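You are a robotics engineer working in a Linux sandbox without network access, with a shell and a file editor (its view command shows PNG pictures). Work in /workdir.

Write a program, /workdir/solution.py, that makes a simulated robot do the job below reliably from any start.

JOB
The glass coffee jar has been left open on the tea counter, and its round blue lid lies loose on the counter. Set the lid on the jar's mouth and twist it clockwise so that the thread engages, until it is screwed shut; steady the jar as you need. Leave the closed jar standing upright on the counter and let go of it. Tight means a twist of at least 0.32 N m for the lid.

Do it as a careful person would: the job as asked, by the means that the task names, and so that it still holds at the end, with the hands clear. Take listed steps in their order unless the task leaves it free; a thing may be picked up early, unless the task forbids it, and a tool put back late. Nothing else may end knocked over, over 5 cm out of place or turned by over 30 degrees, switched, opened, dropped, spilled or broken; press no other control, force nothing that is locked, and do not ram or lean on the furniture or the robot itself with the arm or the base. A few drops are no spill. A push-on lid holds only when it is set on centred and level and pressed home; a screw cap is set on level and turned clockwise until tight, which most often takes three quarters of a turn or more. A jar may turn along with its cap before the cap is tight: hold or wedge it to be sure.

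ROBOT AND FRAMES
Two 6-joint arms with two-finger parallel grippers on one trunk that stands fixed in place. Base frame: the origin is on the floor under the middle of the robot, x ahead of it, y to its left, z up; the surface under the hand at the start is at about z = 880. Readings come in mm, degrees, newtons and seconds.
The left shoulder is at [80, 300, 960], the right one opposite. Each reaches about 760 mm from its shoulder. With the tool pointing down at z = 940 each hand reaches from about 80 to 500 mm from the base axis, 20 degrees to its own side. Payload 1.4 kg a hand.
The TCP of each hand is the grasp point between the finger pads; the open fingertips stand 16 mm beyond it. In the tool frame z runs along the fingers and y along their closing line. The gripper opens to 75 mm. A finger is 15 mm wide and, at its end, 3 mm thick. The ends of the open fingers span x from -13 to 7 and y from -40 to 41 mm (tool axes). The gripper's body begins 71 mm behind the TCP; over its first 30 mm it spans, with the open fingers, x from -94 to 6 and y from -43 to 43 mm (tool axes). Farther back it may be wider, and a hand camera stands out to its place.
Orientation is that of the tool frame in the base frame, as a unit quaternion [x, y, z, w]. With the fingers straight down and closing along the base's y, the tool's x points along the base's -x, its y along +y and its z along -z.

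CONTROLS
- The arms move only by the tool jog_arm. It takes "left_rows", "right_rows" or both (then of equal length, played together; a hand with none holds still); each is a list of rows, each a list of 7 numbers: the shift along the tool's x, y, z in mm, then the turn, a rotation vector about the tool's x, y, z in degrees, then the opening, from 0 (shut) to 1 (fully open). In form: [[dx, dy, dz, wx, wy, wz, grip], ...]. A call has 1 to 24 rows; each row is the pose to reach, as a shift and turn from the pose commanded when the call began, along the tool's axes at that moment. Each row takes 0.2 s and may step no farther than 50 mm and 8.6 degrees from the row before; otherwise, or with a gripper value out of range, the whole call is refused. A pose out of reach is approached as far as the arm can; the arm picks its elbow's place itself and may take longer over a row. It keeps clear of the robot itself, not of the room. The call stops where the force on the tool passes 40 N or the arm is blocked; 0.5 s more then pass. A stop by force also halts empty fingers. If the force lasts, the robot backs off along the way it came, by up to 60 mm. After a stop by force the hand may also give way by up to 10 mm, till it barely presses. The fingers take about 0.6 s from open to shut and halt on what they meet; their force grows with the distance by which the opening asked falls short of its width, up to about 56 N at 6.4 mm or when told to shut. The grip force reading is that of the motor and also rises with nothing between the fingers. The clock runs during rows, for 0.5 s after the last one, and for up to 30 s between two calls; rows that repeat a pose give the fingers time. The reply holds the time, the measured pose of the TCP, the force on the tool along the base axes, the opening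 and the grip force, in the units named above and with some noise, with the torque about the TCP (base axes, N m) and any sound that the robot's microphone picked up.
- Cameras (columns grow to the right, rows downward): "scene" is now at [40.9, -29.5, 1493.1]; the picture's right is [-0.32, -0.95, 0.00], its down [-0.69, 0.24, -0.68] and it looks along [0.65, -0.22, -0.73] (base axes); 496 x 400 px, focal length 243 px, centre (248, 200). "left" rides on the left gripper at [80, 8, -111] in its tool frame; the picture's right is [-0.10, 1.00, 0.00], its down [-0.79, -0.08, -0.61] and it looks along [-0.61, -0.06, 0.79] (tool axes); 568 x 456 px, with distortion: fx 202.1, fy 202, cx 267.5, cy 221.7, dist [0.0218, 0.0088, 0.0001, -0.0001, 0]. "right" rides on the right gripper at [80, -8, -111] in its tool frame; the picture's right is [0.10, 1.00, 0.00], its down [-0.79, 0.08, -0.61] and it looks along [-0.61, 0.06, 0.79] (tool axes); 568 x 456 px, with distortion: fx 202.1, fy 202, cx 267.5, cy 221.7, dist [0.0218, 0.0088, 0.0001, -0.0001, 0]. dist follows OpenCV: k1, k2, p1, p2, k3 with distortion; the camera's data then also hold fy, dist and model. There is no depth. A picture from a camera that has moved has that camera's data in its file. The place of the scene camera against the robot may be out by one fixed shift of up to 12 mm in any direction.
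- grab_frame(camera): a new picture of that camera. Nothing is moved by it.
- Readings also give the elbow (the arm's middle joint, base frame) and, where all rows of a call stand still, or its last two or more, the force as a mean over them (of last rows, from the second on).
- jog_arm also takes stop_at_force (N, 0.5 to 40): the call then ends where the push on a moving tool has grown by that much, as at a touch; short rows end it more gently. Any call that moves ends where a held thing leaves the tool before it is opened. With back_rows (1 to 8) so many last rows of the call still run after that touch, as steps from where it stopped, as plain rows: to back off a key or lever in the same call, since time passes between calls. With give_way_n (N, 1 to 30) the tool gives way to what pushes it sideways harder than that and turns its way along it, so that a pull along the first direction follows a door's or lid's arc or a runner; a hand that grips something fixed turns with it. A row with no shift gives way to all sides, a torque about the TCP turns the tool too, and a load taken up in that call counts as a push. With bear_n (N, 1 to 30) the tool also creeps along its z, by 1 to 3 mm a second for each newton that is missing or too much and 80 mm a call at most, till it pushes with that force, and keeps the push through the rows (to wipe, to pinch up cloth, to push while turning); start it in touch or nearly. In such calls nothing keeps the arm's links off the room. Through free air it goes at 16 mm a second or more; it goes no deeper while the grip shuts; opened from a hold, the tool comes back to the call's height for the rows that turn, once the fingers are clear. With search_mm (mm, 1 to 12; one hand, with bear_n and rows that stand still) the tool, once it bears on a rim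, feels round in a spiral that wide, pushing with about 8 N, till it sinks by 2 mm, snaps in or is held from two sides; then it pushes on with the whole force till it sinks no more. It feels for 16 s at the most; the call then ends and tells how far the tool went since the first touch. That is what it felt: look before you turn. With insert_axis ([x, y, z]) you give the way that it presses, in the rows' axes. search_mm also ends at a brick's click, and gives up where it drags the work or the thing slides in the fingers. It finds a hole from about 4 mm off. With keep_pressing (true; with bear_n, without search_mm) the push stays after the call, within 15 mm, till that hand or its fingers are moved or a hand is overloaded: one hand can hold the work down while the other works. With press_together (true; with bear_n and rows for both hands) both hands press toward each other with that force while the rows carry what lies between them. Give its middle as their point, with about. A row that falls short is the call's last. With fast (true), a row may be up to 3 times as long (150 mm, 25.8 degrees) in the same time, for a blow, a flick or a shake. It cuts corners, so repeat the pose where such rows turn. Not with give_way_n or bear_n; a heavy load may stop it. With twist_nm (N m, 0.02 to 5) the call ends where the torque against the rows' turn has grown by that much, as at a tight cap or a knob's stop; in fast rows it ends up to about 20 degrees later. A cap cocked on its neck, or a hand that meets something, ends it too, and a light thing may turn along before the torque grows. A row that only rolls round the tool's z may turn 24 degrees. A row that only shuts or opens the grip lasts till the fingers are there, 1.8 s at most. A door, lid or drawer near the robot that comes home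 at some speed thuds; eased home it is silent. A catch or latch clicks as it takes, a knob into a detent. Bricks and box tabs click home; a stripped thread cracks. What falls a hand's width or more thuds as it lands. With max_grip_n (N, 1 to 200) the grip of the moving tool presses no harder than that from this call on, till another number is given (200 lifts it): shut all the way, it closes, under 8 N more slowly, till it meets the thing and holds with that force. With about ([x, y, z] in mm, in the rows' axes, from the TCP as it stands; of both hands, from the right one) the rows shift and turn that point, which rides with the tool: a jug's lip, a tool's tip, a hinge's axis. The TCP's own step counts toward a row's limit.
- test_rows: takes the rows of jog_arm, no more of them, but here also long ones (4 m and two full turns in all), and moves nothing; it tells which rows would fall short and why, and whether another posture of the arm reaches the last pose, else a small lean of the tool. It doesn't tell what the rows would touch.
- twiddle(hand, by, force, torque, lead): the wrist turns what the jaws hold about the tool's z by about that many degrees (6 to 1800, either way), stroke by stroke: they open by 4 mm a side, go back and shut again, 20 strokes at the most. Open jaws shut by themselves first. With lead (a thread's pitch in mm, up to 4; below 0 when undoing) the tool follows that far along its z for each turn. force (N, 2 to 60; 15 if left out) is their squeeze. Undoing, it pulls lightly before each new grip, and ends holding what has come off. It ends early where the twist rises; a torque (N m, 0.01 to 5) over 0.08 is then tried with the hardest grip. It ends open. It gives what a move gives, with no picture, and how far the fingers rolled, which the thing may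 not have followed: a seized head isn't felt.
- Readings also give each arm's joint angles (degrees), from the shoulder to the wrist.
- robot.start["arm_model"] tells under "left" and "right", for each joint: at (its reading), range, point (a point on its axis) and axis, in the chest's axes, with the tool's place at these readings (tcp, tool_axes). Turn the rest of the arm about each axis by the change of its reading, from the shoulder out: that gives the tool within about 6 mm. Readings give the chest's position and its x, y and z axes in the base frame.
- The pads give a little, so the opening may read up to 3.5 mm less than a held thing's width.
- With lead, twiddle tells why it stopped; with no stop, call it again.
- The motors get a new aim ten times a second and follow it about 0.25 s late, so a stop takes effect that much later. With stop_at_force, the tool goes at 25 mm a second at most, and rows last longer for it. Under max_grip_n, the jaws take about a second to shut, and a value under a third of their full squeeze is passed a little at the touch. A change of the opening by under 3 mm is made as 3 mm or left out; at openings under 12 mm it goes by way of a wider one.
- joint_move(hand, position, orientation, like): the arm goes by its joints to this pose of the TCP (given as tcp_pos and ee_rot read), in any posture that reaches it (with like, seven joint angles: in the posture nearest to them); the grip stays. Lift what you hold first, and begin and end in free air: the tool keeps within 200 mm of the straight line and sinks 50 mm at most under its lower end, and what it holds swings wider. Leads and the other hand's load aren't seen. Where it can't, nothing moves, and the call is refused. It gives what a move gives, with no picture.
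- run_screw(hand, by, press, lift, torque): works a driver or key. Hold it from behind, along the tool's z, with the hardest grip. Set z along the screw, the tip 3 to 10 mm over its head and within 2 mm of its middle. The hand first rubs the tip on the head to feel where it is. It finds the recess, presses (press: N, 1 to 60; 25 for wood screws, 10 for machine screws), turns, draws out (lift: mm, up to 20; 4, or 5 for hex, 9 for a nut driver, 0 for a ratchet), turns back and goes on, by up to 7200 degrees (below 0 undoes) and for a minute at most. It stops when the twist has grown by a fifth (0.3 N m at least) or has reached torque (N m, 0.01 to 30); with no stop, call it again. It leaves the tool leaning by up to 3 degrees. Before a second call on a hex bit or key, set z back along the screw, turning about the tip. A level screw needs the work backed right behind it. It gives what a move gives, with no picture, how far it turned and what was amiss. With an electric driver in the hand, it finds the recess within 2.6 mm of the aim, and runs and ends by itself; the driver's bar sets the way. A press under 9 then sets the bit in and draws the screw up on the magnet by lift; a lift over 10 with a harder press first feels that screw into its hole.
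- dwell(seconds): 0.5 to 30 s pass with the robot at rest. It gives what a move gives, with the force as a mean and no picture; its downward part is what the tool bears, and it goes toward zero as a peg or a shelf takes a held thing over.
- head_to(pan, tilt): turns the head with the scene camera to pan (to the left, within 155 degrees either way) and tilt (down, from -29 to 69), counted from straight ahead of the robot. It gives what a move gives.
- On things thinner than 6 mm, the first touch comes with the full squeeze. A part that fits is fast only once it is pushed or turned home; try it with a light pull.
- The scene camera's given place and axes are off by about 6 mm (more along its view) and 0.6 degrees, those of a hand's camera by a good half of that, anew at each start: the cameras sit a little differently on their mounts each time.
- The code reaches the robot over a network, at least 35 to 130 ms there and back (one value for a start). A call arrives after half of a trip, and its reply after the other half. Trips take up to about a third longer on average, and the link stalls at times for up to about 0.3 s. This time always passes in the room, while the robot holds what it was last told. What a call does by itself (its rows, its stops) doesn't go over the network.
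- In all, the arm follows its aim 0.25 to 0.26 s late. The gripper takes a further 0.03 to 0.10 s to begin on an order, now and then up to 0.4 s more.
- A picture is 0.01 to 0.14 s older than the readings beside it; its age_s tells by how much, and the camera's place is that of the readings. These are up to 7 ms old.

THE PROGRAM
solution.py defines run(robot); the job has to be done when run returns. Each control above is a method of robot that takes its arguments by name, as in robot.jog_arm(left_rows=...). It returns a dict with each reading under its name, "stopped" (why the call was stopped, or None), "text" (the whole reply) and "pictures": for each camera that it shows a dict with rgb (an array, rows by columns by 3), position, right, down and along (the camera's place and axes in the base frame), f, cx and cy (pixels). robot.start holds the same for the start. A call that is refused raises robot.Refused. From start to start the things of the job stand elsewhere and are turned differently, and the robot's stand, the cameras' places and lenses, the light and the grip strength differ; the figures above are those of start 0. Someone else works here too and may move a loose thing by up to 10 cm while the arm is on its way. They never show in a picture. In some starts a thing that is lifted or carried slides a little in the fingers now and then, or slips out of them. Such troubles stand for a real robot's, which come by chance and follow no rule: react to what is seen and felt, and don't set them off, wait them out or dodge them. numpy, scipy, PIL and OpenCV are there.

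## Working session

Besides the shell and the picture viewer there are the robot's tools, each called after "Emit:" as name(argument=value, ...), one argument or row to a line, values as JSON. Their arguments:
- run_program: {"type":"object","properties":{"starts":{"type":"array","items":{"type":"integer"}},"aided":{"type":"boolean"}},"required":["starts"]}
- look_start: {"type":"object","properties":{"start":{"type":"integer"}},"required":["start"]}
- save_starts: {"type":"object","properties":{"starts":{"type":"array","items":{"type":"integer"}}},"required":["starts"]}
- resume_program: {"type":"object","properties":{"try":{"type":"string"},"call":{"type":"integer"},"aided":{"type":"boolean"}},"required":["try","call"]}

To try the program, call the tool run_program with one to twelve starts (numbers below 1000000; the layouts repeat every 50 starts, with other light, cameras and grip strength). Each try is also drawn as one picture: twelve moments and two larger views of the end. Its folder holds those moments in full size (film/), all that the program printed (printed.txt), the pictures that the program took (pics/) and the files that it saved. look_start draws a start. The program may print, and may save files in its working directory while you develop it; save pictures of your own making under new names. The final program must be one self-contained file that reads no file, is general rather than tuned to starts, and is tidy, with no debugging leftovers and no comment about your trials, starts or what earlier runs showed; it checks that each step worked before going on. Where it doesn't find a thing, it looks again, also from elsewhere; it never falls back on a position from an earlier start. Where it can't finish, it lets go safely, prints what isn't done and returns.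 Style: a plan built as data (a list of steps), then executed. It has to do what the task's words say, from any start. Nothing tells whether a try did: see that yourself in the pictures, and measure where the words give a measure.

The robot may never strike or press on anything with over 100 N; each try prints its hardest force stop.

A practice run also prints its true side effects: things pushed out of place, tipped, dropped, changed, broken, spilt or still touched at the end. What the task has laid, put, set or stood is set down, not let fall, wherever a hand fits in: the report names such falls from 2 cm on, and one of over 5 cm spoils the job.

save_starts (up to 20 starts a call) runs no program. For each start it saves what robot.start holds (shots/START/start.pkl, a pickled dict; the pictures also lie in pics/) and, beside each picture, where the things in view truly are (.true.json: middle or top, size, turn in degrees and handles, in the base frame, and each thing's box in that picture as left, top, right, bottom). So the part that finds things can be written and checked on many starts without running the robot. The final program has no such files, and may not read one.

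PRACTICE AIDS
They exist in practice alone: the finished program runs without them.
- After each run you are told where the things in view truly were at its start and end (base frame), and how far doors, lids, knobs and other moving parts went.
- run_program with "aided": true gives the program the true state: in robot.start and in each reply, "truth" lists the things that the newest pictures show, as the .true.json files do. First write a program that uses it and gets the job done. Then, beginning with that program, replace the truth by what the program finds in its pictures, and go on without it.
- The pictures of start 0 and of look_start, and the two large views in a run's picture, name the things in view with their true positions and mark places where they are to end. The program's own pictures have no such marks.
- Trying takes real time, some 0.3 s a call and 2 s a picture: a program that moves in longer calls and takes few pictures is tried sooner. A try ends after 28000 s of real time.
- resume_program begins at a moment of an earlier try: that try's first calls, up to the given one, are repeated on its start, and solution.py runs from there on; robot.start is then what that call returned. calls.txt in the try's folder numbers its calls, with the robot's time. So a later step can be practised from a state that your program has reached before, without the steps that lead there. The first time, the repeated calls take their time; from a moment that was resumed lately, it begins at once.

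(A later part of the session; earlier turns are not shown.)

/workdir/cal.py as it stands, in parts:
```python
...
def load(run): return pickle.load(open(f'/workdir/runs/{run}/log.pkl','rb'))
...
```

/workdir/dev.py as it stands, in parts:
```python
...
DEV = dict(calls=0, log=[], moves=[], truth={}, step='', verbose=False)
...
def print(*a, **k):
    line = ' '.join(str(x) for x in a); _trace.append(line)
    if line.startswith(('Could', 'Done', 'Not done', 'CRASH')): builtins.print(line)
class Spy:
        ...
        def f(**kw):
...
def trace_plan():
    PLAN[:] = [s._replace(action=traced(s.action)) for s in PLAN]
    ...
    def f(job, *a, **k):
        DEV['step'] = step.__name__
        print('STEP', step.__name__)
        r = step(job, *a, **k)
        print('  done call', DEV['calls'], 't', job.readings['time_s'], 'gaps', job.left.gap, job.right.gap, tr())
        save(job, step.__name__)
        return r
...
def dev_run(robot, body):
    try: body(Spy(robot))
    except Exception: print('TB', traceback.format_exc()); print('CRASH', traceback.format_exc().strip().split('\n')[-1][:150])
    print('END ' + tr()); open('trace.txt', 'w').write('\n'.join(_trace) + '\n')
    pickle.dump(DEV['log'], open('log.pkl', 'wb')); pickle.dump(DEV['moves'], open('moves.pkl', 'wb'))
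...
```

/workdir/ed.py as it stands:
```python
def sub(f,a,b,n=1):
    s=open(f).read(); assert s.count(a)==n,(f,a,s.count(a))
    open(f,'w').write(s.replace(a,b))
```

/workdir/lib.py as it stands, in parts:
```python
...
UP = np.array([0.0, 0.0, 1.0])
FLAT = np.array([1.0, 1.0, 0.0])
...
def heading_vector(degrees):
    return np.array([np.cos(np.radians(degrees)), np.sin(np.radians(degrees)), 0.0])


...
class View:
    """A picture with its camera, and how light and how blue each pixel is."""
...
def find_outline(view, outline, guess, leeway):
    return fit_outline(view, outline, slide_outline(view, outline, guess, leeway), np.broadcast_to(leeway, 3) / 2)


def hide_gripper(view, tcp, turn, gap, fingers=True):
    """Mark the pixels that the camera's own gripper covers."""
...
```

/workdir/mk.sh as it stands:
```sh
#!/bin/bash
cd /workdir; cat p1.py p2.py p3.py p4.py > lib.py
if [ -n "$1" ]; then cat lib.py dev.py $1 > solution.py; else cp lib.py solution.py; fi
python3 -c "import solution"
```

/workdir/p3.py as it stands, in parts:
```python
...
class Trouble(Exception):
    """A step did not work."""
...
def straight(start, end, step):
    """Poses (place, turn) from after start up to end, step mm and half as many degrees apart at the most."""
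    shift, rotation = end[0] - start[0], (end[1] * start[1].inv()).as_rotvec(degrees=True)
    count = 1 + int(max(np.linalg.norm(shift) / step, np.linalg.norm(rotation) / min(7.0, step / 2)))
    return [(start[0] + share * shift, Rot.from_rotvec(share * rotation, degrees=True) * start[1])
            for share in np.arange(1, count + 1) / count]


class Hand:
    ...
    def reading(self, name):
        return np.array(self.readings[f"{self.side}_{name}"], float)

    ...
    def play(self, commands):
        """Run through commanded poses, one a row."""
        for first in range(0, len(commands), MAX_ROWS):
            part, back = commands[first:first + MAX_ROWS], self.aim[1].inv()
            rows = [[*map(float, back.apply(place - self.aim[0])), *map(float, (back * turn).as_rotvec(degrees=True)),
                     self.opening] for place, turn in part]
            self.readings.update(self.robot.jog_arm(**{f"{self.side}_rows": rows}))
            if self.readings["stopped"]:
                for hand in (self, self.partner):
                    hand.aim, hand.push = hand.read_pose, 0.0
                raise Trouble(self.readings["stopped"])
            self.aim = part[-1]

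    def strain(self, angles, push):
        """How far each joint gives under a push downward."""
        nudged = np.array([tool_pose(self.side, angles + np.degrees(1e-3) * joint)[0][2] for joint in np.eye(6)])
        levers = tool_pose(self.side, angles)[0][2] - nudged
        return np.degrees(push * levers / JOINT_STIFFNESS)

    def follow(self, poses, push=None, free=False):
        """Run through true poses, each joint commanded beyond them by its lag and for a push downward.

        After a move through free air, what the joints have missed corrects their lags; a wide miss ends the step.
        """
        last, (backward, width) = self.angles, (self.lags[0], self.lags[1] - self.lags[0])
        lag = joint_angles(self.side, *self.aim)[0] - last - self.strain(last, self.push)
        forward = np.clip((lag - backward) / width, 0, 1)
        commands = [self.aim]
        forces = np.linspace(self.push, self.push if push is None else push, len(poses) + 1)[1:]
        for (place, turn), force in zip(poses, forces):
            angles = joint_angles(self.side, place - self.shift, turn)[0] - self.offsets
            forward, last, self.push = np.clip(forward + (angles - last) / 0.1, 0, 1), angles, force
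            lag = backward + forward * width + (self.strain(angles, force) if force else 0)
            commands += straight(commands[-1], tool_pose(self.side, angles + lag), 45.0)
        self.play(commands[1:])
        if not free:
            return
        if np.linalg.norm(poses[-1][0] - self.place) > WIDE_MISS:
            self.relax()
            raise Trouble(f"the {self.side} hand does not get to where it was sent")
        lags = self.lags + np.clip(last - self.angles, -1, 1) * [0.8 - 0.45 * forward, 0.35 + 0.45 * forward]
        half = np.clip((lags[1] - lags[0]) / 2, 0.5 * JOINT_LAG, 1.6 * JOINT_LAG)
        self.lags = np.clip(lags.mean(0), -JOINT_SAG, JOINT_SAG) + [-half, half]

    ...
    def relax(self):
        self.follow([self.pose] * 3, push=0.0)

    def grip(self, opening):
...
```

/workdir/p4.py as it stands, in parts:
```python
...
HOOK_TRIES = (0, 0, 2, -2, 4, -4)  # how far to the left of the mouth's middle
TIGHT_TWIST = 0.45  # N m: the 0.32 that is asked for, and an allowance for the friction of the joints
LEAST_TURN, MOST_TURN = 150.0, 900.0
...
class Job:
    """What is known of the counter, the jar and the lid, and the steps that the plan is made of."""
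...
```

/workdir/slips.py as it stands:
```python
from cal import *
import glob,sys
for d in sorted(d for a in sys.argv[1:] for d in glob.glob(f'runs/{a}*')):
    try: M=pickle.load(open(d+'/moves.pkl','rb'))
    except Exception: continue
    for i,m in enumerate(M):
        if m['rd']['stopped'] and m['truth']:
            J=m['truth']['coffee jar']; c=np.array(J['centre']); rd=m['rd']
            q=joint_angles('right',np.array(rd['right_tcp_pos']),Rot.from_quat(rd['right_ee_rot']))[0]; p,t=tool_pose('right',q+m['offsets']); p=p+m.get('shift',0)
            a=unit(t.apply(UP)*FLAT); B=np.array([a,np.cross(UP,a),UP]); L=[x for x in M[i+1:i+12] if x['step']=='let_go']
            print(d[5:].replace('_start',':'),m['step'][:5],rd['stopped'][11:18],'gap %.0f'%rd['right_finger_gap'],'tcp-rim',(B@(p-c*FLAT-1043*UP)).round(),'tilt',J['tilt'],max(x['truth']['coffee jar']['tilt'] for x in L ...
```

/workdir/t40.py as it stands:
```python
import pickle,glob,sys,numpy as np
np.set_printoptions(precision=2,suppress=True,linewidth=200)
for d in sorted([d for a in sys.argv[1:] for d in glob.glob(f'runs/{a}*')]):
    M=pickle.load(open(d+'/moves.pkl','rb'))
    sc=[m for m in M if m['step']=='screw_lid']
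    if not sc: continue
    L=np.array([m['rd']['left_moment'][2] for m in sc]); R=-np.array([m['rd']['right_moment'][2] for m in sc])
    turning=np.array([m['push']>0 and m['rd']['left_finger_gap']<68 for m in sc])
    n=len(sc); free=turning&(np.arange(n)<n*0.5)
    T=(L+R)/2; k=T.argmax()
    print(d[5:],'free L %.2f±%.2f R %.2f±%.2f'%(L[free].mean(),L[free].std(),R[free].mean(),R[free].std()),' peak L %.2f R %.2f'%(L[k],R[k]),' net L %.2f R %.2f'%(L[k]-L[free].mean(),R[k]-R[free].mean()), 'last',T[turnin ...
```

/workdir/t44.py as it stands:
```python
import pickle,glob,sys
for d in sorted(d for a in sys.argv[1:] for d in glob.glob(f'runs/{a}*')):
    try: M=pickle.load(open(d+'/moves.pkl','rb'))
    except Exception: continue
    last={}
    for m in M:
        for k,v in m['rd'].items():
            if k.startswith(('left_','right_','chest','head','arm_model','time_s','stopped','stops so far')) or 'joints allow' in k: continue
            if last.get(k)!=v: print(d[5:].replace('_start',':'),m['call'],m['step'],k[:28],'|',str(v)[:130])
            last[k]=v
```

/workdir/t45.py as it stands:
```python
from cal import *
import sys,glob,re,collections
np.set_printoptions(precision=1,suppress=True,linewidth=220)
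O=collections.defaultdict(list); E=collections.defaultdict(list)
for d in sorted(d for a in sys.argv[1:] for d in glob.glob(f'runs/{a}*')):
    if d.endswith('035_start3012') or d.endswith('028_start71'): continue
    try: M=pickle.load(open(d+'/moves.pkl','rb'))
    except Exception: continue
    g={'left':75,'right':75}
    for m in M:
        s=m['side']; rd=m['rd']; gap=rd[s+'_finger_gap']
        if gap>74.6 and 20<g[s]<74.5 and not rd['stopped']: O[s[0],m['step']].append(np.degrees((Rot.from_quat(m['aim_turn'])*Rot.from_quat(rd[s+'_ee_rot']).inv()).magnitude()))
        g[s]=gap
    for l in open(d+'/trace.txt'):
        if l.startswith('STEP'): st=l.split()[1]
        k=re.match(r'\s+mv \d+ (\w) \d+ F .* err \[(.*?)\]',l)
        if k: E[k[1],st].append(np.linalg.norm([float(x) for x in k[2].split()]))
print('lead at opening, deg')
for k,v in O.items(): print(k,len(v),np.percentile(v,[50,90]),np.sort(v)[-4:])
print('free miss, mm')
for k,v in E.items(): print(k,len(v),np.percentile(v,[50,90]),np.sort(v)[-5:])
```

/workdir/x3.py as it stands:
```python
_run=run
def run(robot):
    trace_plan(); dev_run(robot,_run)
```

```bash
cd /workdir; python3 - <<'E'
from ed import sub
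sub('p4.py','TIGHT_TWIST = 0.45 ','TIGHT_TWIST = 0.65 ')
sub('p3.py','''                raise Trouble(self.readings["stopped"])
            self.aim = part[-1]
''','''                raise Trouble(self.readings["stopped"])
            self.aim = part[-1]
            if "out of reach" in self.readings["text"]:
                self.anchor()
                raise Trouble(f"the {self.side} arm falls short of its pose")

    def anchor(self):
        """Command the pose that is read outright, for when the commanded pose is no longer known."""
        place, turn = self.read_pose
        self.readings.update(self.robot.joint_move(hand=self.side, position=place.tolist(),
                                                   orientation=turn.as_quat().tolist(),
                                                   like=self.reading("joint angles").tolist()))
        self.aim, self.push = (place, turn), 0.0
''')
sub('p3.py','''            self.relax()
            raise Trouble(f"the {self.side} hand does not get''','''            self.anchor()
            raise Trouble(f"the {self.side} hand does not get''')
sub('p3.py','''        self.follow([self.pose] * 3, push=0.0)
''','''        """Take the command back to where the hand is, so that it no longer pushes."""
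        self.push = 0.0
        self.play(straight(self.aim, self.read_pose, 15.0) + [self.read_pose])
''')
E
cat > x24.py <<'E'
_run=run
SC=int(os.getcwd().split('start')[-1]) if 'start' in os.getcwd() else -1
ONCE=set()
def once(k):
    if k in ONCE: return False
    ONCE.add(k); return True
if SC==3012:
    _ln=Job.leave_neck
    def leave_neck(job):
        if once('l'): job.right.follow([job.right.pose]*2,push=-2.2)
        _ln(job)
    Job.leave_neck=leave_neck
if SC==124:
    _ap=Job.approach
    def approach(job,hand,*a):
        if DEV['step']=='take_waist' and once('l'): hand.aim=(hand.aim[0]-28*UP,hand.aim[1])
        return _ap(job,hand,*a)
    Job.approach=approach
def run(robot):
    trace_plan(); dev_run(robot,_run)
E
./mk.sh x24.py
```

```text
(no output)
```

Emit:
run_program(
  starts=[3012,124,125],
  aided=true,
)

```text
start 3012: the program ran to its end; ended at 225 s after 163 calls; force stops 0; side effects: none; picture: runs/039_start3012/film.png
truly, at the start (base frame, mm): coffee jar middle [563.0, 37.0, 961.0], turned -65.0 degrees; lid middle [581.0, 135.0, 893.0], turned 3.0 degrees; microwave door middle [491.0, -615.0, 1021.0], turned to 0.0 degrees (shut 0.0, open 100.0); tea counter drawer 1 middle [687.0, -39.0, 710.0], slid to 0.0 (shut 0.0, open 391.0); kettle switch middle [688.0, 624.0, 918.0], turned to 0.0 degrees (shut 0.0, open 14.0)
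truly, at the end (base frame, mm): coffee jar middle [544.0, 50.0, 961.0], turned -66.0 degrees; microwave door middle [491.0, -615.0, 1021.0], turned to 0.0 degrees (shut 0.0, open 100.0); lid middle [544.0, 50.0, 1033.0], turned 83.0 degrees
truly, parts that move: microwave door turns from 0 (shut) to 100 (open) degrees: 0 at the start, 0 to 0 on the way, 0 at the end; tea counter drawer 1 slides from 0 (shut) to 391 (open) mm: 0 at the start, 0 to 0 on the way, 0 at the end; kettle switch turns from 0 (shut) to 14 (open) degrees: 0 at the start, 0 to 0 on the way, 0 at the end; tea counter drawer 2 slides from 0 (shut) to 391 (open) mm: -0 at the start, -0 to -0 on the way, -0 at the end
Could not stand the jar between the hands: the right arm falls short of its pose.
Done: the lid is screwed tight and the jar stands on the counter.

start 124: the program ran to its end; ended at 226 s after 164 calls; force stops 0; side effects: none; picture: runs/039_start124/film.png
truly, at the start (base frame, mm): coffee jar middle [568.0, 31.0, 961.0], turned -130.0 degrees; lid middle [588.0, 149.0, 893.0], turned 6.0 degrees; microwave door middle [539.0, -604.0, 1021.0], turned to 0.0 degrees (shut 0.0, open 100.0); kettle switch middle [668.0, 644.0, 918.0], turned to 0.0 degrees (shut 0.0, open 14.0); tea counter drawer 1 middle [703.0, -19.0, 710.0], slid to 0.0 (shut 0.0, open 391.0)
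truly, at the end (base frame, mm): coffee jar middle [558.0, 83.0, 961.0], turned -131.0 degrees; lid middle [558.0, 83.0, 1033.0], turned 85.0 degrees; microwave door middle [539.0, -604.0, 1021.0], turned to 0.0 degrees (shut 0.0, open 100.0)
truly, parts that move: microwave door turns from 0 (shut) to 100 (open) degrees: 0 at the start, 0 to 0 on the way, 0 at the end; kettle switch turns from 0 (shut) to 14 (open) degrees: 0 at the start, 0 to 0 on the way, 0 at the end; tea counter drawer 1 slides from 0 (shut) to 391 (open) mm: 0 at the start, 0 to 0 on the way, 0 at the end; tea counter drawer 2 slides from 0 (shut) to 391 (open) mm: -0 at the start, -0 to -0 on the way, -0 at the end
Could not hold the jar by its waist: the right hand does not get to where it was sent.
Done: the lid is screwed tight and the jar stands on the counter.

start 125: the program ran to its end; ended at 231 s after 155 calls; force stops 0; side effects: none; picture: runs/039_start125/film.png
truly, at the start (base frame, mm): coffee jar middle [534.0, -153.0, 961.0], turned -38.0 degrees; lid middle [592.0, 67.0, 893.0], turned 2.0 degrees; tea counter drawer 1 middle [693.0, -110.0, 710.0], slid to 0.0 (shut 0.0, open 391.0); kettle switch middle [711.0, 554.0, 918.0], turned to 0.0 degrees (shut 0.0, open 14.0); microwave door middle [483.0, -680.0, 1021.0], turned to 0.0 degrees (shut 0.0, open 100.0)
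truly, at the end (base frame, mm): coffee jar middle [561.0, -159.0, 961.0], turned -38.0 degrees; lid middle [561.0, -159.0, 1033.0], turned 64.0 degrees; microwave door middle [483.0, -680.0, 1021.0], turned to 0.0 degrees (shut 0.0, open 100.0)
truly, parts that move: tea counter drawer 1 slides from 0 (shut) to 391 (open) mm: 0 at the start, 0 to 0 on the way, 0 at the end; kettle switch turns from 0 (shut) to 14 (open) degrees: 0 at the start, 0 to 0 on the way, 0 at the end; microwave door turns from 0 (shut) to 100 (open) degrees: 0 at the start, 0 to 0 on the way, 0 at the end; tea counter drawer 2 slides from 0 (shut) to 391 (open) mm: -0 at the start, -0 to -0 on the way, -0 at the end; kettle lid turns from 0 (shut) to 82 (open) degrees: -0 at the start, -0 to -0 on the way, -0 at the end
Done: the lid is screwed tight and the jar stands on the counter.
```

```bash
cd /workdir && for i in 1 2 3 4; do cp p$i.py p${i}_v6.py; done; python3 summ.py 039 | cut -c1-130; python3 t40.py 039 | cut -c1-14,45-70,88-200; python3 t45.py 039 | head -8; n=$(grep -n "STEP inspect" runs/039_start125/trace.txt | sed -n 1p | cut -d: -f1); sed -n "$((n-14)),$((n-4))p" runs/039_start125/trace.txt | cut -c1-160
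```

```text
039_start124 OK t225 waist 73.6 pushed 1 looks 5 hooks 1 gapend 72.6 Tmax 0.77 seatz 1037 turned 271 (max 271) tilt 2 q tnJ 0.59 t
       Could not hold the jar by its waist: the right hand does not get to where it was sent.
039_start125 OK t230 waist 73.0 pushed 4 looks 3 hooks 1 gapend 72.4 Tmax 1.02 seatz 1038 turned 273 (max 274) tilt 1 q tnJ 0.52 t
039_start3012 OK t223 waist 74.5 pushed 2 looks 4 hooks 1 gapend 74.1 Tmax 0.80 seatz 1037 turned 270 (max 271) tilt 1 q tnJ 0.59 
       Could not stand the jar between the hands: the right arm falls short of its pose.
039_start124 feak L 0.88 R 0.66  net L 00.35 0.41 0.42 0.44 0.5  0.47 0.77 0.65 0.69]
039_start125 feak L 1.14 R 0.91  net L 10.29 0.34 0.35 0.38 0.6  0.55 0.55 1.02 0.9 ]
039_start3012 peak L 0.87 R 0.73  net L [0.24 0.39 0.32 0.43 0.47 0.56 0.56 0.78 0.8 ]
lead at opening, deg
('r', 'bring_jar') 3 [0.2 0.5] [0.  0.2 0.5]
('l', 'let_go') 5 [0.2 0.3] [0.2 0.2 0.2 0.4]
('l', 'screw_lid') 11 [0.2 0.5] [0.3 0.4 0.5 0.5]
('r', 'let_go') 2 [1.2 1.4] [0.9 1.5]
free miss, mm
('r', 'let_go') 23 [2.7 4.5] [ 3.8  3.9  4.6  5.1 11. ]
('l', 'let_go') 21 [2.2 3.9] [3.2 3.9 3.9 4.3 4.9]
   mv 117 l 3 c p1.0 [ 549.1  111.2 1039.3] h2 err [ 0.   1.8 -0.2] 2.1 Mz 0.68 -0.53 g 64.9 72.6 jar [548, 108, 962] y-14 t0 lid [548, 109, 1034] y93 t0
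   mv 118 l 2 c p1.0 [ 549.4  111.  1039.5] h-1 err [0.2 1.4 0. ] 2.5 Mz 0.63 -0.48 g 64.9 72.6 jar [548, 108, 962] y-14 t0 lid [548, 108, 1034] y90 t0
   mv 119 l 2 c p1.0 [ 549.5  111.2 1039.5] h-4 err [0.3 1.5 0. ] 2.6 Mz 0.64 -0.45 g 64.9 72.6 jar [548, 108, 962] y-14 t0 lid [548, 109, 1034] y88 t0
   mv 120 l 2 c p1.0 [ 549.4  111.3 1039.8] h-5 err [0.1 1.4 0.3] 4.4 Mz 1.14 -0.91 g 64.9 72.6 jar [548, 107, 962] y-15 t1 lid [548, 108, 1034] y86 t1
   mv 123 l 7 F p0.0 [ 549.4  111.1 1040.3] h-25 err [ 0.4 -0.2  0.4] 0.4 Mz 0.07 -0.08 g 74.8 72.4 jar [549, 107, 962] y-15 t0 lid [549, 107, 1034] y87 t0
   mv 125 l 3 c p1.0 [ 550.8  112.5 1040.7] h-27 err [0.6 1.5 0.4] 3.2 Mz 0.97 -0.82 g 64.7 72.4 jar [549, 107, 962] y-15 t1 lid [550, 108, 1034] y86 t1
  done call 125 t 178.1 gaps 64.7 72.4 jar [549, 107, 962] y-15 t1 lid [550, 108, 1034] y86 t1
STEP let_go
   mv 128 r 12 F p0.0 [474.7  70.8 942.1] h27 err [-1.3 -0.  -2.1] 0.4 Mz 0.09 0.08 g 64.7 75.0 jar [549, 106, 962] y-15 t1 lid [550, 108, 1034] y86 t1
   mv 129 r 7 F p0.0 [421.2  45.7 984.6] h27 err [0.9 0.7 2.5] 0.7 Mz 0.08 0.05 g 64.7 75.0 jar [549, 106, 962] y-15 t1 lid [550, 108, 1034] y86 t1
   mv 130 r 16 F p0.0 [ 329.2 -330.  1057.5] h-0 err [-0.8 -0.  -2.5] 0.8 Mz 0.05 0.0 g 64.7 75.0 jar [549, 106, 962] y-15 t1 lid [550, 108, 1034] y86 t1
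```

```bash
cd /workdir; ./mk.sh x3.py
```

```text
(no output)
```

Emit:
run_program(
  starts=[6026,9377,14128,27679,44030,68431,99982,181233,254684,377735,705286,820137],
  aided=true,
)

```text
start 6026: the program ran to its end; ended at 233 s after 152 calls; force stops 0; side effects: none; picture: runs/040_start6026/film.png
truly, at the start (base frame, mm): coffee jar middle [578.0, -157.0, 961.0], turned 65.0 degrees; lid middle [615.0, 36.0, 893.0], turned 0.0 degrees; tea counter drawer 1 middle [711.0, -143.0, 710.0], slid to 0.0 (shut 0.0, open 391.0); kettle switch middle [745.0, 520.0, 918.0], turned to 0.0 degrees (shut 0.0, open 14.0); microwave door middle [487.0, -708.0, 1021.0], turned to 0.0 degrees (shut 0.0, open 100.0)
truly, at the end (base frame, mm): coffee jar middle [575.0, -153.0, 961.0], turned 62.0 degrees; lid middle [575.0, -153.0, 1033.0], turned 71.0 degrees; microwave door middle [487.0, -708.0, 1021.0], turned to 0.0 degrees (shut 0.0, open 100.0)
truly, parts that move: tea counter drawer 1 slides from 0 (shut) to 391 (open) mm: 0 at the start, 0 to 0 on the way, 0 at the end; kettle switch turns from 0 (shut) to 14 (open) degrees: 0 at the start, 0 to 0 on the way, 0 at the end; microwave door turns from 0 (shut) to 100 (open) degrees: 0 at the start, 0 to 0 on the way, 0 at the end; tea counter drawer 2 slides from 0 (shut) to 391 (open) mm: -0 at the start, -0 to -0 on the way, -0 at the end; kettle lid turns from 0 (shut) to 82 (open) degrees: -0 at the start, -0 to -0 on the way, -0 at the end
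Done: the lid is screwed tight and the jar stands on the counter.

start 9377: the program ran to its end; ended at 199 s after 143 calls; force stops 0; side effects: none; picture: runs/040_start9377/film.png
truly, at the start (base frame, mm): coffee jar middle [540.0, -92.0, 961.0], turned -12.0 degrees; tea counter drawer 1 middle [653.0, -173.0, 710.0], slid to 0.0 (shut 0.0, open 391.0); lid middle [568.0, 12.0, 893.0], turned -3.0 degrees; kettle switch middle [730.0, 486.0, 918.0], turned to 0.0 degrees (shut 0.0, open 14.0); microwave door middle [393.0, -723.0, 1021.0], turned to 0.0 degrees (shut 0.0, open 100.0)
truly, at the end (base frame, mm): coffee jar middle [534.0, 86.0, 961.0], turned 4.0 degrees; lid middle [534.0, 86.0, 1033.0], turned 89.0 degrees; microwave door middle [393.0, -723.0, 1021.0], turned to 0.0 degrees (shut 0.0, open 100.0)
truly, parts that move: tea counter drawer 1 slides from 0 (shut) to 391 (open) mm: 0 at the start, 0 to 0 on the way, 0 at the end; kettle switch turns from 0 (shut) to 14 (open) degrees: 0 at the start, 0 to 0 on the way, 0 at the end; microwave door turns from 0 (shut) to 100 (open) degrees: 0 at the start, 0 to 0 on the way, 0 at the end; tea counter drawer 2 slides from 0 (shut) to 391 (open) mm: -0 at the start, -0 to -0 on the way, -0 at the end; kettle lid turns from 0 (shut) to 82 (open) degrees: -0 at the start, -0 to -0 on the way, -0 at the end
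Done: the lid is screwed tight and the jar stands on the counter.

start 14128: the program ran to its end; ended at 218 s after 147 calls; force stops 0; side effects: none; picture: runs/040_start14128/film.png
truly, at the start (base frame, mm): coffee jar middle [550.0, -101.0, 961.0], turned -107.0 degrees; lid middle [597.0, 101.0, 893.0], turned -3.0 degrees; microwave door middle [431.0, -635.0, 1021.0], turned to 0.0 degrees (shut 0.0, open 100.0); tea counter drawer 1 middle [685.0, -83.0, 710.0], slid to 0.0 (shut 0.0, open 391.0)
truly, at the end (base frame, mm): coffee jar middle [551.0, -102.0, 961.0], turned -106.0 degrees; lid middle [551.0, -102.0, 1033.0], turned 62.0 degrees; microwave door middle [431.0, -635.0, 1021.0], turned to 0.0 degrees (shut 0.0, open 100.0); microwave turntable middle [596.0, -652.0, 928.0], turned to 0.0 degrees (shut 0.0, open 90.0)
truly, parts that move: microwave door turns from 0 (shut) to 100 (open) degrees: 0 at the start, 0 to 0 on the way, 0 at the end; tea counter drawer 1 slides from 0 (shut) to 391 (open) mm: 0 at the start, 0 to 0 on the way, 0 at the end; microwave turntable turns from 0 (shut) to 90 (open) degrees: 0 at the start, 0 to 0 on the way, 0 at the end; tea counter drawer 2 slides from 0 (shut) to 391 (open) mm: -0 at the start, -0 to -0 on the way, -0 at the end; kettle switch turns from 0 (shut) to 14 (open) degrees: 0 at the start, 0 to 0 on the way, 0 at the end
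Done: the lid is screwed tight and the jar stands on the counter.

start 27679: the program ran to its end; ended at 216 s after 149 calls; force stops 0; side effects: none; picture: runs/040_start27679/film.png
truly, at the start (base frame, mm): coffee jar middle [549.0, -243.0, 961.0], turned 39.0 degrees; lid middle [560.0, 65.0, 893.0], turned 3.0 degrees; kettle switch middle [668.0, 554.0, 918.0], turned to 0.0 degrees (shut 0.0, open 14.0); tea counter drawer 1 middle [665.0, -110.0, 710.0], slid to 0.0 (shut 0.0, open 391.0); microwave door middle [468.0, -685.0, 1021.0], turned to 0.0 degrees (shut 0.0, open 100.0)
truly, at the end (base frame, mm): coffee jar middle [534.0, -245.0, 961.0], turned 40.0 degrees; lid middle [534.0, -245.0, 1033.0], turned 59.0 degrees; microwave door middle [468.0, -685.0, 1021.0], turned to 0.0 degrees (shut 0.0, open 100.0); kettle switch middle [668.0, 554.0, 918.0], turned to 0.0 degrees (shut 0.0, open 14.0)
truly, parts that move: kettle switch turns from 0 (shut) to 14 (open) degrees: 0 at the start, 0 to 0 on the way, 0 at the end; tea counter drawer 1 slides from 0 (shut) to 391 (open) mm: 0 at the start, 0 to 0 on the way, 0 at the end; microwave door turns from 0 (shut) to 100 (open) degrees: 0 at the start, 0 to 0 on the way, 0 at the end; tea counter drawer 2 slides from 0 (shut) to 391 (open) mm: -0 at the start, -0 to -0 on the way, -0 at the end
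Done: the lid is screwed tight and the jar stands on the counter.

start 44030: the program ran to its end; ended at 318 s after 237 calls; force stops 0; side effects: none; picture: runs/040_start44030/film.png
truly, at the start (base frame, mm): coffee jar middle [528.0, -141.0, 961.0], turned -64.0 degrees; lid middle [573.0, 88.0, 893.0], turned -4.0 degrees; microwave door middle [389.0, -644.0, 1021.0], turned to 0.0 degrees (shut 0.0, open 100.0); tea counter drawer 1 middle [656.0, -98.0, 710.0], slid to 0.0 (shut 0.0, open 391.0); kettle switch middle [740.0, 560.0, 918.0], turned to 0.0 degrees (shut 0.0, open 14.0); kitchen sponge middle [845.0, -312.0, 900.0]
truly, at the end (base frame, mm): coffee jar middle [525.0, 29.0, 961.0], turned -38.0 degrees; microwave door middle [389.0, -644.0, 1021.0], turned to 0.0 degrees (shut 0.0, open 100.0); lid middle [525.0, 29.0, 1033.0], turned 77.0 degrees; microwave turntable middle [553.0, -665.0, 928.0], turned to 0.0 degrees (shut 0.0, open 90.0)
truly, parts that move: microwave door turns from 0 (shut) to 100 (open) degrees: 0 at the start, 0 to 0 on the way, 0 at the end; tea counter drawer 1 slides from 0 (shut) to 391 (open) mm: 0 at the start, 0 to 0 on the way, 0 at the end; kettle switch turns from 0 (shut) to 14 (open) degrees: 0 at the start, 0 to 0 on the way, 0 at the end; microwave turntable turns from 0 (shut) to 90 (open) degrees: 0 at the start, 0 to 0 on the way, 0 at the end; tea counter drawer 2 slides from 0 (shut) to 391 (open) mm: -0 at the start, -0 to -0 on the way, -0 at the end
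Could not stand the jar between the hands: stopped in row 6 (right hand): the held thing left the tool; the commanded pose is now the measured one.
Could not stand the jar between the hands: stopped in row 11 (right hand): the held thing left the tool; the commanded pose is now the measured one.
Could not stand the jar between the hands: stopped in row 6 (right hand): the held thing left the tool; the commanded pose is now the measured one.
Done: the lid is screwed tight and the jar stands on the counter.

start 68431: the program ran to its end; ended at 240 s after 153 calls; force stops 0; side effects: none; picture: runs/040_start68431/film.png
truly, at the start (base frame, mm): coffee jar middle [548.0, -144.0, 961.0], turned -121.0 degrees; lid middle [595.0, 46.0, 893.0], turned -4.0 degrees; tea counter drawer 1 middle [677.0, -141.0, 710.0], slid to 0.0 (shut 0.0, open 391.0); microwave door middle [407.0, -686.0, 1021.0], turned to 0.0 degrees (shut 0.0, open 100.0)
truly, at the end (base frame, mm): coffee jar middle [539.0, -141.0, 961.0], turned -121.0 degrees; lid middle [539.0, -141.0, 1033.0], turned 67.0 degrees; microwave door middle [407.0, -686.0, 1021.0], turned to 0.0 degrees (shut 0.0, open 100.0)
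truly, parts that move: tea counter drawer 1 slides from 0 (shut) to 391 (open) mm: 0 at the start, 0 to 0 on the way, 0 at the end; microwave door turns from 0 (shut) to 100 (open) degrees: 0 at the start, 0 to 0 on the way, 0 at the end; tea counter drawer 2 slides from 0 (shut) to 391 (open) mm: -0 at the start, -0 to -0 on the way, -0 at the end; kettle switch turns from 0 (shut) to 14 (open) degrees: 0 at the start, 0 to 0 on the way, 0 at the end; kettle lid turns from 0 (shut) to 82 (open) degrees: -0 at the start, -0 to -0 on the way, -0 at the end
Done: the lid is screwed tight and the jar stands on the counter.

start 99982: the program ran to its end; ended at 199 s after 139 calls; force stops 0; side effects: none; picture: runs/040_start99982/film.png
truly, at the start (base frame, mm): coffee jar middle [595.0, -58.0, 961.0], turned -62.0 degrees; lid middle [617.0, 78.0, 893.0], turned -1.0 degrees; microwave door middle [470.0, -663.0, 1021.0], turned to 0.0 degrees (shut 0.0, open 100.0); tea counter drawer 1 middle [709.0, -103.0, 710.0], slid to 0.0 (shut 0.0, open 391.0); kettle switch middle [760.0, 558.0, 918.0], turned to 0.0 degrees (shut 0.0, open 14.0)
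truly, at the end (base frame, mm): coffee jar middle [572.0, 97.0, 961.0], turned -50.0 degrees; lid middle [572.0, 97.0, 1033.0], turned 87.0 degrees; microwave door middle [470.0, -663.0, 1021.0], turned to 0.0 degrees (shut 0.0, open 100.0)
truly, parts that move: microwave door turns from 0 (shut) to 100 (open) degrees: 0 at the start, 0 to 0 on the way, 0 at the end; tea counter drawer 1 slides from 0 (shut) to 391 (open) mm: 0 at the start, 0 to 0 on the way, 0 at the end; kettle switch turns from 0 (shut) to 14 (open) degrees: 0 at the start, 0 to 0 on the way, 0 at the end; tea counter drawer 2 slides from 0 (shut) to 391 (open) mm: -0 at the start, -0 to -0 on the way, -0 at the end; kettle lid turns from 0 (shut) to 82 (open) degrees: -0 at the start, -0 to -0 on the way, -0 at the end
Done: the lid is screwed tight and the jar stands on the counter.

start 181233: the program ran to its end; ended at 297 s after 207 calls; force stops 0; side effects: none; picture: runs/040_start181233/film.png
truly, at the start (base frame, mm): coffee jar middle [585.0, -254.0, 961.0], turned -124.0 degrees; lid middle [639.0, 25.0, 893.0], turned -7.0 degrees; tea counter drawer 1 middle [712.0, -165.0, 710.0], slid to 0.0 (shut 0.0, open 391.0); microwave door middle [420.0, -699.0, 1021.0], turned to 0.0 degrees (shut 0.0, open 100.0)
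truly, at the end (base frame, mm): coffee jar middle [574.0, -163.0, 961.0], turned -115.0 degrees; lid middle [574.0, -163.0, 1033.0], turned 64.0 degrees; microwave door middle [420.0, -699.0, 1021.0], turned to 0.0 degrees (shut 0.0, open 100.0)
truly, parts that move: tea counter drawer 1 slides from 0 (shut) to 391 (open) mm: 0 at the start, 0 to 0 on the way, 0 at the end; microwave door turns from 0 (shut) to 100 (open) degrees: 0 at the start, 0 to 0 on the way, 0 at the end; tea counter drawer 2 slides from 0 (shut) to 391 (open) mm: -0 at the start, -0 to -0 on the way, -0 at the end; kettle switch turns from 0 (shut) to 14 (open) degrees: 0 at the start, 0 to 0 on the way, 0 at the end; kettle lid turns from 0 (shut) to 82 (open) degrees: -0 at the start, -0 to -0 on the way, -0 at the end
Could not put the jar back where it stood: stopped in row 10 (right hand): the held thing left the tool; the commanded pose is now the measured one.
Could not put the jar back where it stood: stopped in row 11 (right hand): the held thing left the tool; the commanded pose is now the measured one.
Could not put the jar back where it stood: stopped in row 12 (right hand): the held thing left the tool; the commanded pose is now the measured one.
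Done: the lid is screwed tight and the jar stands on the counter.

start 254684: the program ran to its end; ended at 234 s after 157 calls; force stops 0; side effects: none; picture: runs/040_start254684/film.png
truly, at the start (base frame, mm): coffee jar middle [561.0, -192.0, 961.0], turned 29.0 degrees; tea counter drawer 1 middle [702.0, -193.0, 710.0], slid to 0.0 (shut 0.0, open 391.0); lid middle [626.0, -4.0, 893.0], turned -6.0 degrees; kettle switch middle [810.0, 461.0, 918.0], turned to 0.0 degrees (shut 0.0, open 14.0)
truly, at the end (base frame, mm): coffee jar middle [569.0, -192.0, 961.0], turned 27.0 degrees; lid middle [569.0, -192.0, 1033.0], turned 63.0 degrees; microwave door middle [416.0, -730.0, 1021.0], turned to 0.0 degrees (shut 0.0, open 100.0)
truly, parts that move: tea counter drawer 1 slides from 0 (shut) to 391 (open) mm: 0 at the start, 0 to 0 on the way, 0 at the end; kettle switch turns from 0 (shut) to 14 (open) degrees: 0 at the start, 0 to 0 on the way, 0 at the end; microwave door turns from 0 (shut) to 100 (open) degrees: 0 at the start, 0 to 0 on the way, 0 at the end; tea counter drawer 2 slides from 0 (shut) to 391 (open) mm: -0 at the start, -0 to -0 on the way, -0 at the end; kettle lid turns from 0 (shut) to 82 (open) degrees: -0 at the start, -0 to -0 on the way, -0 at the end
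Done: the lid is screwed tight and the jar stands on the counter.

start 377735: the program ran to its end; ended at 244 s after 165 calls; force stops 0; side effects: none; picture: runs/040_start377735/film.png
truly, at the start (base frame, mm): coffee jar middle [585.0, -44.0, 961.0], turned 112.0 degrees; lid middle [618.0, 85.0, 893.0], turned 4.0 degrees; microwave door middle [544.0, -667.0, 1021.0], turned to 0.0 degrees (shut 0.0, open 100.0); kettle switch middle [714.0, 576.0, 918.0], turned to 0.0 degrees (shut 0.0, open 14.0); tea counter drawer 1 middle [727.0, -87.0, 710.0], slid to 0.0 (shut 0.0, open 391.0)
truly, at the end (base frame, mm): coffee jar middle [590.0, -43.0, 961.0], turned 110.0 degrees; lid middle [590.0, -43.0, 1033.0], turned 78.0 degrees; microwave door middle [544.0, -667.0, 1021.0], turned to 0.0 degrees (shut 0.0, open 100.0)
truly, parts that move: microwave door turns from 0 (shut) to 100 (open) degrees: 0 at the start, 0 to 0 on the way, 0 at the end; kettle switch turns from 0 (shut) to 14 (open) degrees: 0 at the start, 0 to 0 on the way, 0 at the end; tea counter drawer 1 slides from 0 (shut) to 391 (open) mm: 0 at the start, 0 to 0 on the way, 0 at the end; tea counter drawer 2 slides from 0 (shut) to 391 (open) mm: -0 at the start, -0 to -0 on the way, -0 at the end; kettle lid turns from 0 (shut) to 82 (open) degrees: -0 at the start, -0 to -0 on the way, -0 at the end
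Done: the lid is screwed tight and the jar stands on the counter.

start 705286: the program ran to its end; ended at 192 s after 131 calls; force stops 0; side effects: none; picture: runs/040_start705286/film.png
truly, at the start (base frame, mm): coffee jar middle [484.0, -130.0, 961.0], turned -94.0 degrees; lid middle [568.0, 73.0, 893.0], turned -5.0 degrees; tea counter drawer 1 middle [648.0, -115.0, 710.0], slid to 0.0 (shut 0.0, open 391.0); kettle switch middle [742.0, 542.0, 918.0], turned to 0.0 degrees (shut 0.0, open 14.0); kitchen sponge middle [835.0, -331.0, 900.0]
truly, at the end (base frame, mm): coffee jar middle [520.0, 12.0, 961.0], turned -83.0 degrees; microwave door middle [374.0, -657.0, 1021.0], turned to 0.0 degrees (shut 0.0, open 100.0); lid middle [520.0, 12.0, 1033.0], turned 73.0 degrees; microwave turntable middle [538.0, -680.0, 928.0], turned to 0.0 degrees (shut 0.0, open 90.0)
truly, parts that move: tea counter drawer 1 slides from 0 (shut) to 391 (open) mm: 0 at the start, 0 to 0 on the way, 0 at the end; kettle switch turns from 0 (shut) to 14 (open) degrees: 0 at the start, 0 to 0 on the way, 0 at the end; microwave door turns from 0 (shut) to 100 (open) degrees: 0 at the start, 0 to 0 on the way, 0 at the end; microwave turntable turns from 0 (shut) to 90 (open) degrees: 0 at the start, 0 to 0 on the way, 0 at the end; tea counter drawer 2 slides from 0 (shut) to 391 (open) mm: -0 at the start, -0 to -0 on the way, -0 at the end
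Done: the lid is screwed tight and the jar stands on the counter.

start 820137: the program ran to its end; ended at 311 s after 218 calls; force stops 0; side effects: none; picture: runs/040_start820137/film.png
truly, at the start (base frame, mm): coffee jar middle [548.0, -157.0, 961.0], turned 162.0 degrees; lid middle [645.0, 60.0, 893.0], turned -6.0 degrees; microwave door middle [433.0, -666.0, 1021.0], turned to 0.0 degrees (shut 0.0, open 100.0); tea counter drawer 1 middle [720.0, -130.0, 710.0], slid to 0.0 (shut 0.0, open 391.0)
truly, at the end (base frame, mm): coffee jar middle [582.0, -154.0, 961.0], turned 150.0 degrees; lid middle [582.0, -154.0, 1033.0], turned 61.0 degrees; microwave door middle [433.0, -666.0, 1021.0], turned to 0.0 degrees (shut 0.0, open 100.0)
truly, parts that move: microwave door turns from 0 (shut) to 100 (open) degrees: 0 at the start, 0 to 0 on the way, 0 at the end; tea counter drawer 1 slides from 0 (shut) to 391 (open) mm: 0 at the start, 0 to 0 on the way, 0 at the end; tea counter drawer 2 slides from 0 (shut) to 391 (open) mm: -0 at the start, -0 to -0 on the way, -0 at the end; kettle switch turns from 0 (shut) to 14 (open) degrees: 0 at the start, 0 to 0 on the way, 0 at the end
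Could not stand the jar between the hands: stopped in row 6 (right hand): the held thing left the tool; the commanded pose is now the measured one.
Could not put the jar back where it stood: stopped in row 7 (right hand): the held thing left the tool; the commanded pose is now the measured one.
Could not put the jar back where it stood: stopped in row 2 (right hand): the held thing left the tool; the commanded pose is now the measured one.
Done: the lid is screwed tight and the jar stands on the counter.
```

```bash
cd /workdir; python3 summ.py 040 | grep -v "^    " | cut -c10-175; python3 slips.py 040 | cut -c1-90; python3 t44.py 040
```

```text
6026 OK t231 waist 73.8 pushed 1 looks 2 hooks 1 gapend 73.8 Tmax 0.89 seatz 1039 turned 272 (max 273) tilt 1 q tnJ 0.48 tlL 1.00 twJ 0.53 slL 0.98 slJ 0.39 tnJ 0.50
9377 OK t198 waist 73.1 pushed 1 looks 4 hooks 1 gapend 73.1 Tmax 0.96 seatz 1038 turned 272 (max 272) tilt 2 q tnJ 0.60 tlL 1.00 twJ 0.47 slL 0.70 slJ 0.38
14128 OK t217 waist 74.0 pushed 1 looks 2 hooks 1 gapend 73.8 Tmax 0.89 seatz 1037 turned 276 (max 276) tilt 1 q tnJ 0.57 tlL 0.96 twJ 0.54 slL 0.92 slJ 0.34 tnJ 0.31
27679 OK t215 waist 72.8 pushed 3 looks 3 hooks 1 gapend 72.4 Tmax 1.13 seatz 1037 turned 270 (max 270) tilt 1 q tnJ 0.52 tlL 1.00 twJ 0.51 slL 0.98 slJ 0.48 tnJ 0.61
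44030 OK t317 waist 74.1 pushed 1 looks 3 hooks 1 gapend 74.1 Tmax 0.95 seatz 1037 turned 271 (max 271) tilt 1 q tnJ 0.59 tlL 0.96 twJ 0.54 slL 0.88 slJ 0.39
68431 OK t239 waist 73.8 pushed 2 looks 4 hooks 1 gapend 73.7 Tmax 0.85 seatz 1037 turned 270 (max 270) tilt 1 q tnJ 0.62 tlL 1.00 twJ 0.51 slL 0.70 slJ 0.39 tnJ 0.41
99982 OK t197 waist 72.8 pushed 1 looks 3 hooks 1 gapend 72.8 Tmax 0.86 seatz 1037 turned 270 (max 270) tilt 0 q tnJ 0.46 tlL 1.00 twJ 0.49 slL 0.88 slJ 0.35
181233 OK t295 waist 73.9 pushed 2 looks 3 hooks 1 gapend 73.6 Tmax 0.93 seatz 1037 turned 270 (max 271) tilt 1 q tnJ 0.54 tlL 0.96 twJ 0.55 slL 0.70 slJ 0.34 tnJ 0.5
254684 OK t233 waist 74.2 pushed 6 looks 4 hooks 1 gapend 74.1 Tmax 0.92 seatz 1037 turned 270 (max 270) tilt 1 q tnJ 0.62 tlL 1.00 twJ 0.56 slL 0.94 slJ 0.30 tnJ 0.6
377735 OK t243 waist 73.8 pushed 0 looks 5 hooks 1 gapend 73.5 Tmax 0.85 seatz 1038 turned 274 (max 274) tilt 1 q tnJ 0.60 tlL 0.96 twJ 0.47 slL 0.88 slJ 0.49 tnJ 0.4
705286 OK t190 waist 73.0 pushed 1 looks 3 hooks 1 gapend 72.6 Tmax 0.70 seatz 1038 turned 273 (max 273) tilt 2 q tnJ 0.54 tlL 1.00 twJ 0.52 slL 1.00 slJ 0.48
820137 OK t310 waist 74.2 pushed 1 looks 4 hooks 1 gapend 73.9 Tmax 0.90 seatz 1038 turned 272 (max 272) tilt 1 q tnJ 0.48 tlL 0.94 twJ 0.56 slL 0.78 slJ 0.35 tnJ 0.5
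040:181233 put_j row 10  gap 0 tcp-rim [ -3. -22.  59.] tilt 0 0 moved [0. 0. 0.]
040:181233 put_j row 11  gap 0 tcp-rim [  1. -30.  49.] tilt 0 0 moved [0. 0. 0.]
040:181233 put_j row 12  gap 0 tcp-rim [  5. -27.  51.] tilt 0 0 moved [0. 0. 0.]
040:44030 bring row 6 ( gap 0 tcp-rim [35. 26. 45.] tilt 0 0 moved [0. 0. 0.]
040:44030 bring row 11  gap 0 tcp-rim [32. 23. 51.] tilt 0 0 moved [0. 0. 0.]
040:44030 bring row 6 ( gap 0 tcp-rim [35. 20. 46.] tilt 0 0 moved [0. 0. 0.]
040:820137 bring row 6 ( gap 0 tcp-rim [36. 18. 51.] tilt 0 0 moved [0. 0. 0.]
040:820137 put_j row 7 ( gap 0 tcp-rim [ 10. -25.  54.] tilt 0 0 moved [0. 0. 0.]
040:820137 put_j row 2 ( gap 0 tcp-rim [18. -5. 56.] tilt 0 0 moved [0. 0. 0.]
```

```bash
cd /workdir && cat > t47.py <<'E'
from cal import *
import glob,sys
from functools import partial
np.set_printoptions(precision=2,suppress=True,linewidth=200)
rng=np.random.default_rng(1); good=[]; bad=[]; 
for d in sorted(d for a in sys.argv[1:] for d in glob.glob(f'runs/{a}*')):
    try: G=pickle.load(open(d+'/log.pkl','rb'))
    except Exception: continue
    for i,e in enumerate(G):
        if e['step']!='take_neck' or not e['fits'] or e['truth']['lid']['centre'][2]<1000: continue
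        T=np.array(e['truth']['coffee jar']['centre'])*FLAT+880*UP; f=e['fits'][-1]
        good.append((round(f['share'],2),d[5:],i,(f['values']-T).round()))
        v=View(e['pic']); v.eye,v.axes=e['eye'],e['axes']; hide_gripper(v,e['tcp'],Rot.from_quat(e['turn']),e['gap'])
        for k in range(2):
            g=T+rng.uniform(45,100)*heading_vector(rng.uniform(0,360))
            p,s=find_outline(v,partial(closed_jar_outline,v.eye),g,(6.,6.,2.5))
            if np.linalg.norm(p-T)>15: bad.append(s)
good.sort(key=lambda r:r[0]); print(len(good),np.array([g[0] for g in good[:14]])); [print(*g) for g in good[:3]]
print('false',len(bad),np.sort(bad)[-14:])
E
python3 t47.py 031 034 035 039 040
```

```text
52 [0.31 0.36 0.39 0.41 0.41 0.45 0.48 0.5  0.5  0.5  0.51 0.51 0.51 0.53]
0.31 040_start14128 12 [ 7.  4. -0.]
0.36 034_start946861 15 [1. 1. 2.]
0.39 031_start78 13 [ 6. -1. -0.]
false 104 [0.22 0.23 0.23 0.23 0.24 0.24 0.24 0.25 0.25 0.25 0.26 0.28 0.28 0.32]
```

```bash
cd /workdir && ./mk.sh && cp solution.py solution_v6.py && awk 'length>120{print FNR": "$0}' solution.py; grep -nE "truth|pickle|open\(|DEV|import os" solution.py; python3 - <<'E'
import ast,re
s=open('/workdir/solution.py').read(); t=ast.parse(s)
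names=[n.name for n in ast.walk(t) if isinstance(n,(ast.FunctionDef,ast.ClassDef))]+[x.id for n in t.body if isinstance(n,ast.Assign) for x in ast.walk(n.targets[0]) if isinstance(x,ast.Name)]
print('used once:',[n for n in names if len(re.findall(r'\b'+n+r'\b',s))<2])
E
md5sum solution.py
```

```text
used once: []
8681492f15a5489a51a851112b3728e0  solution.py
```

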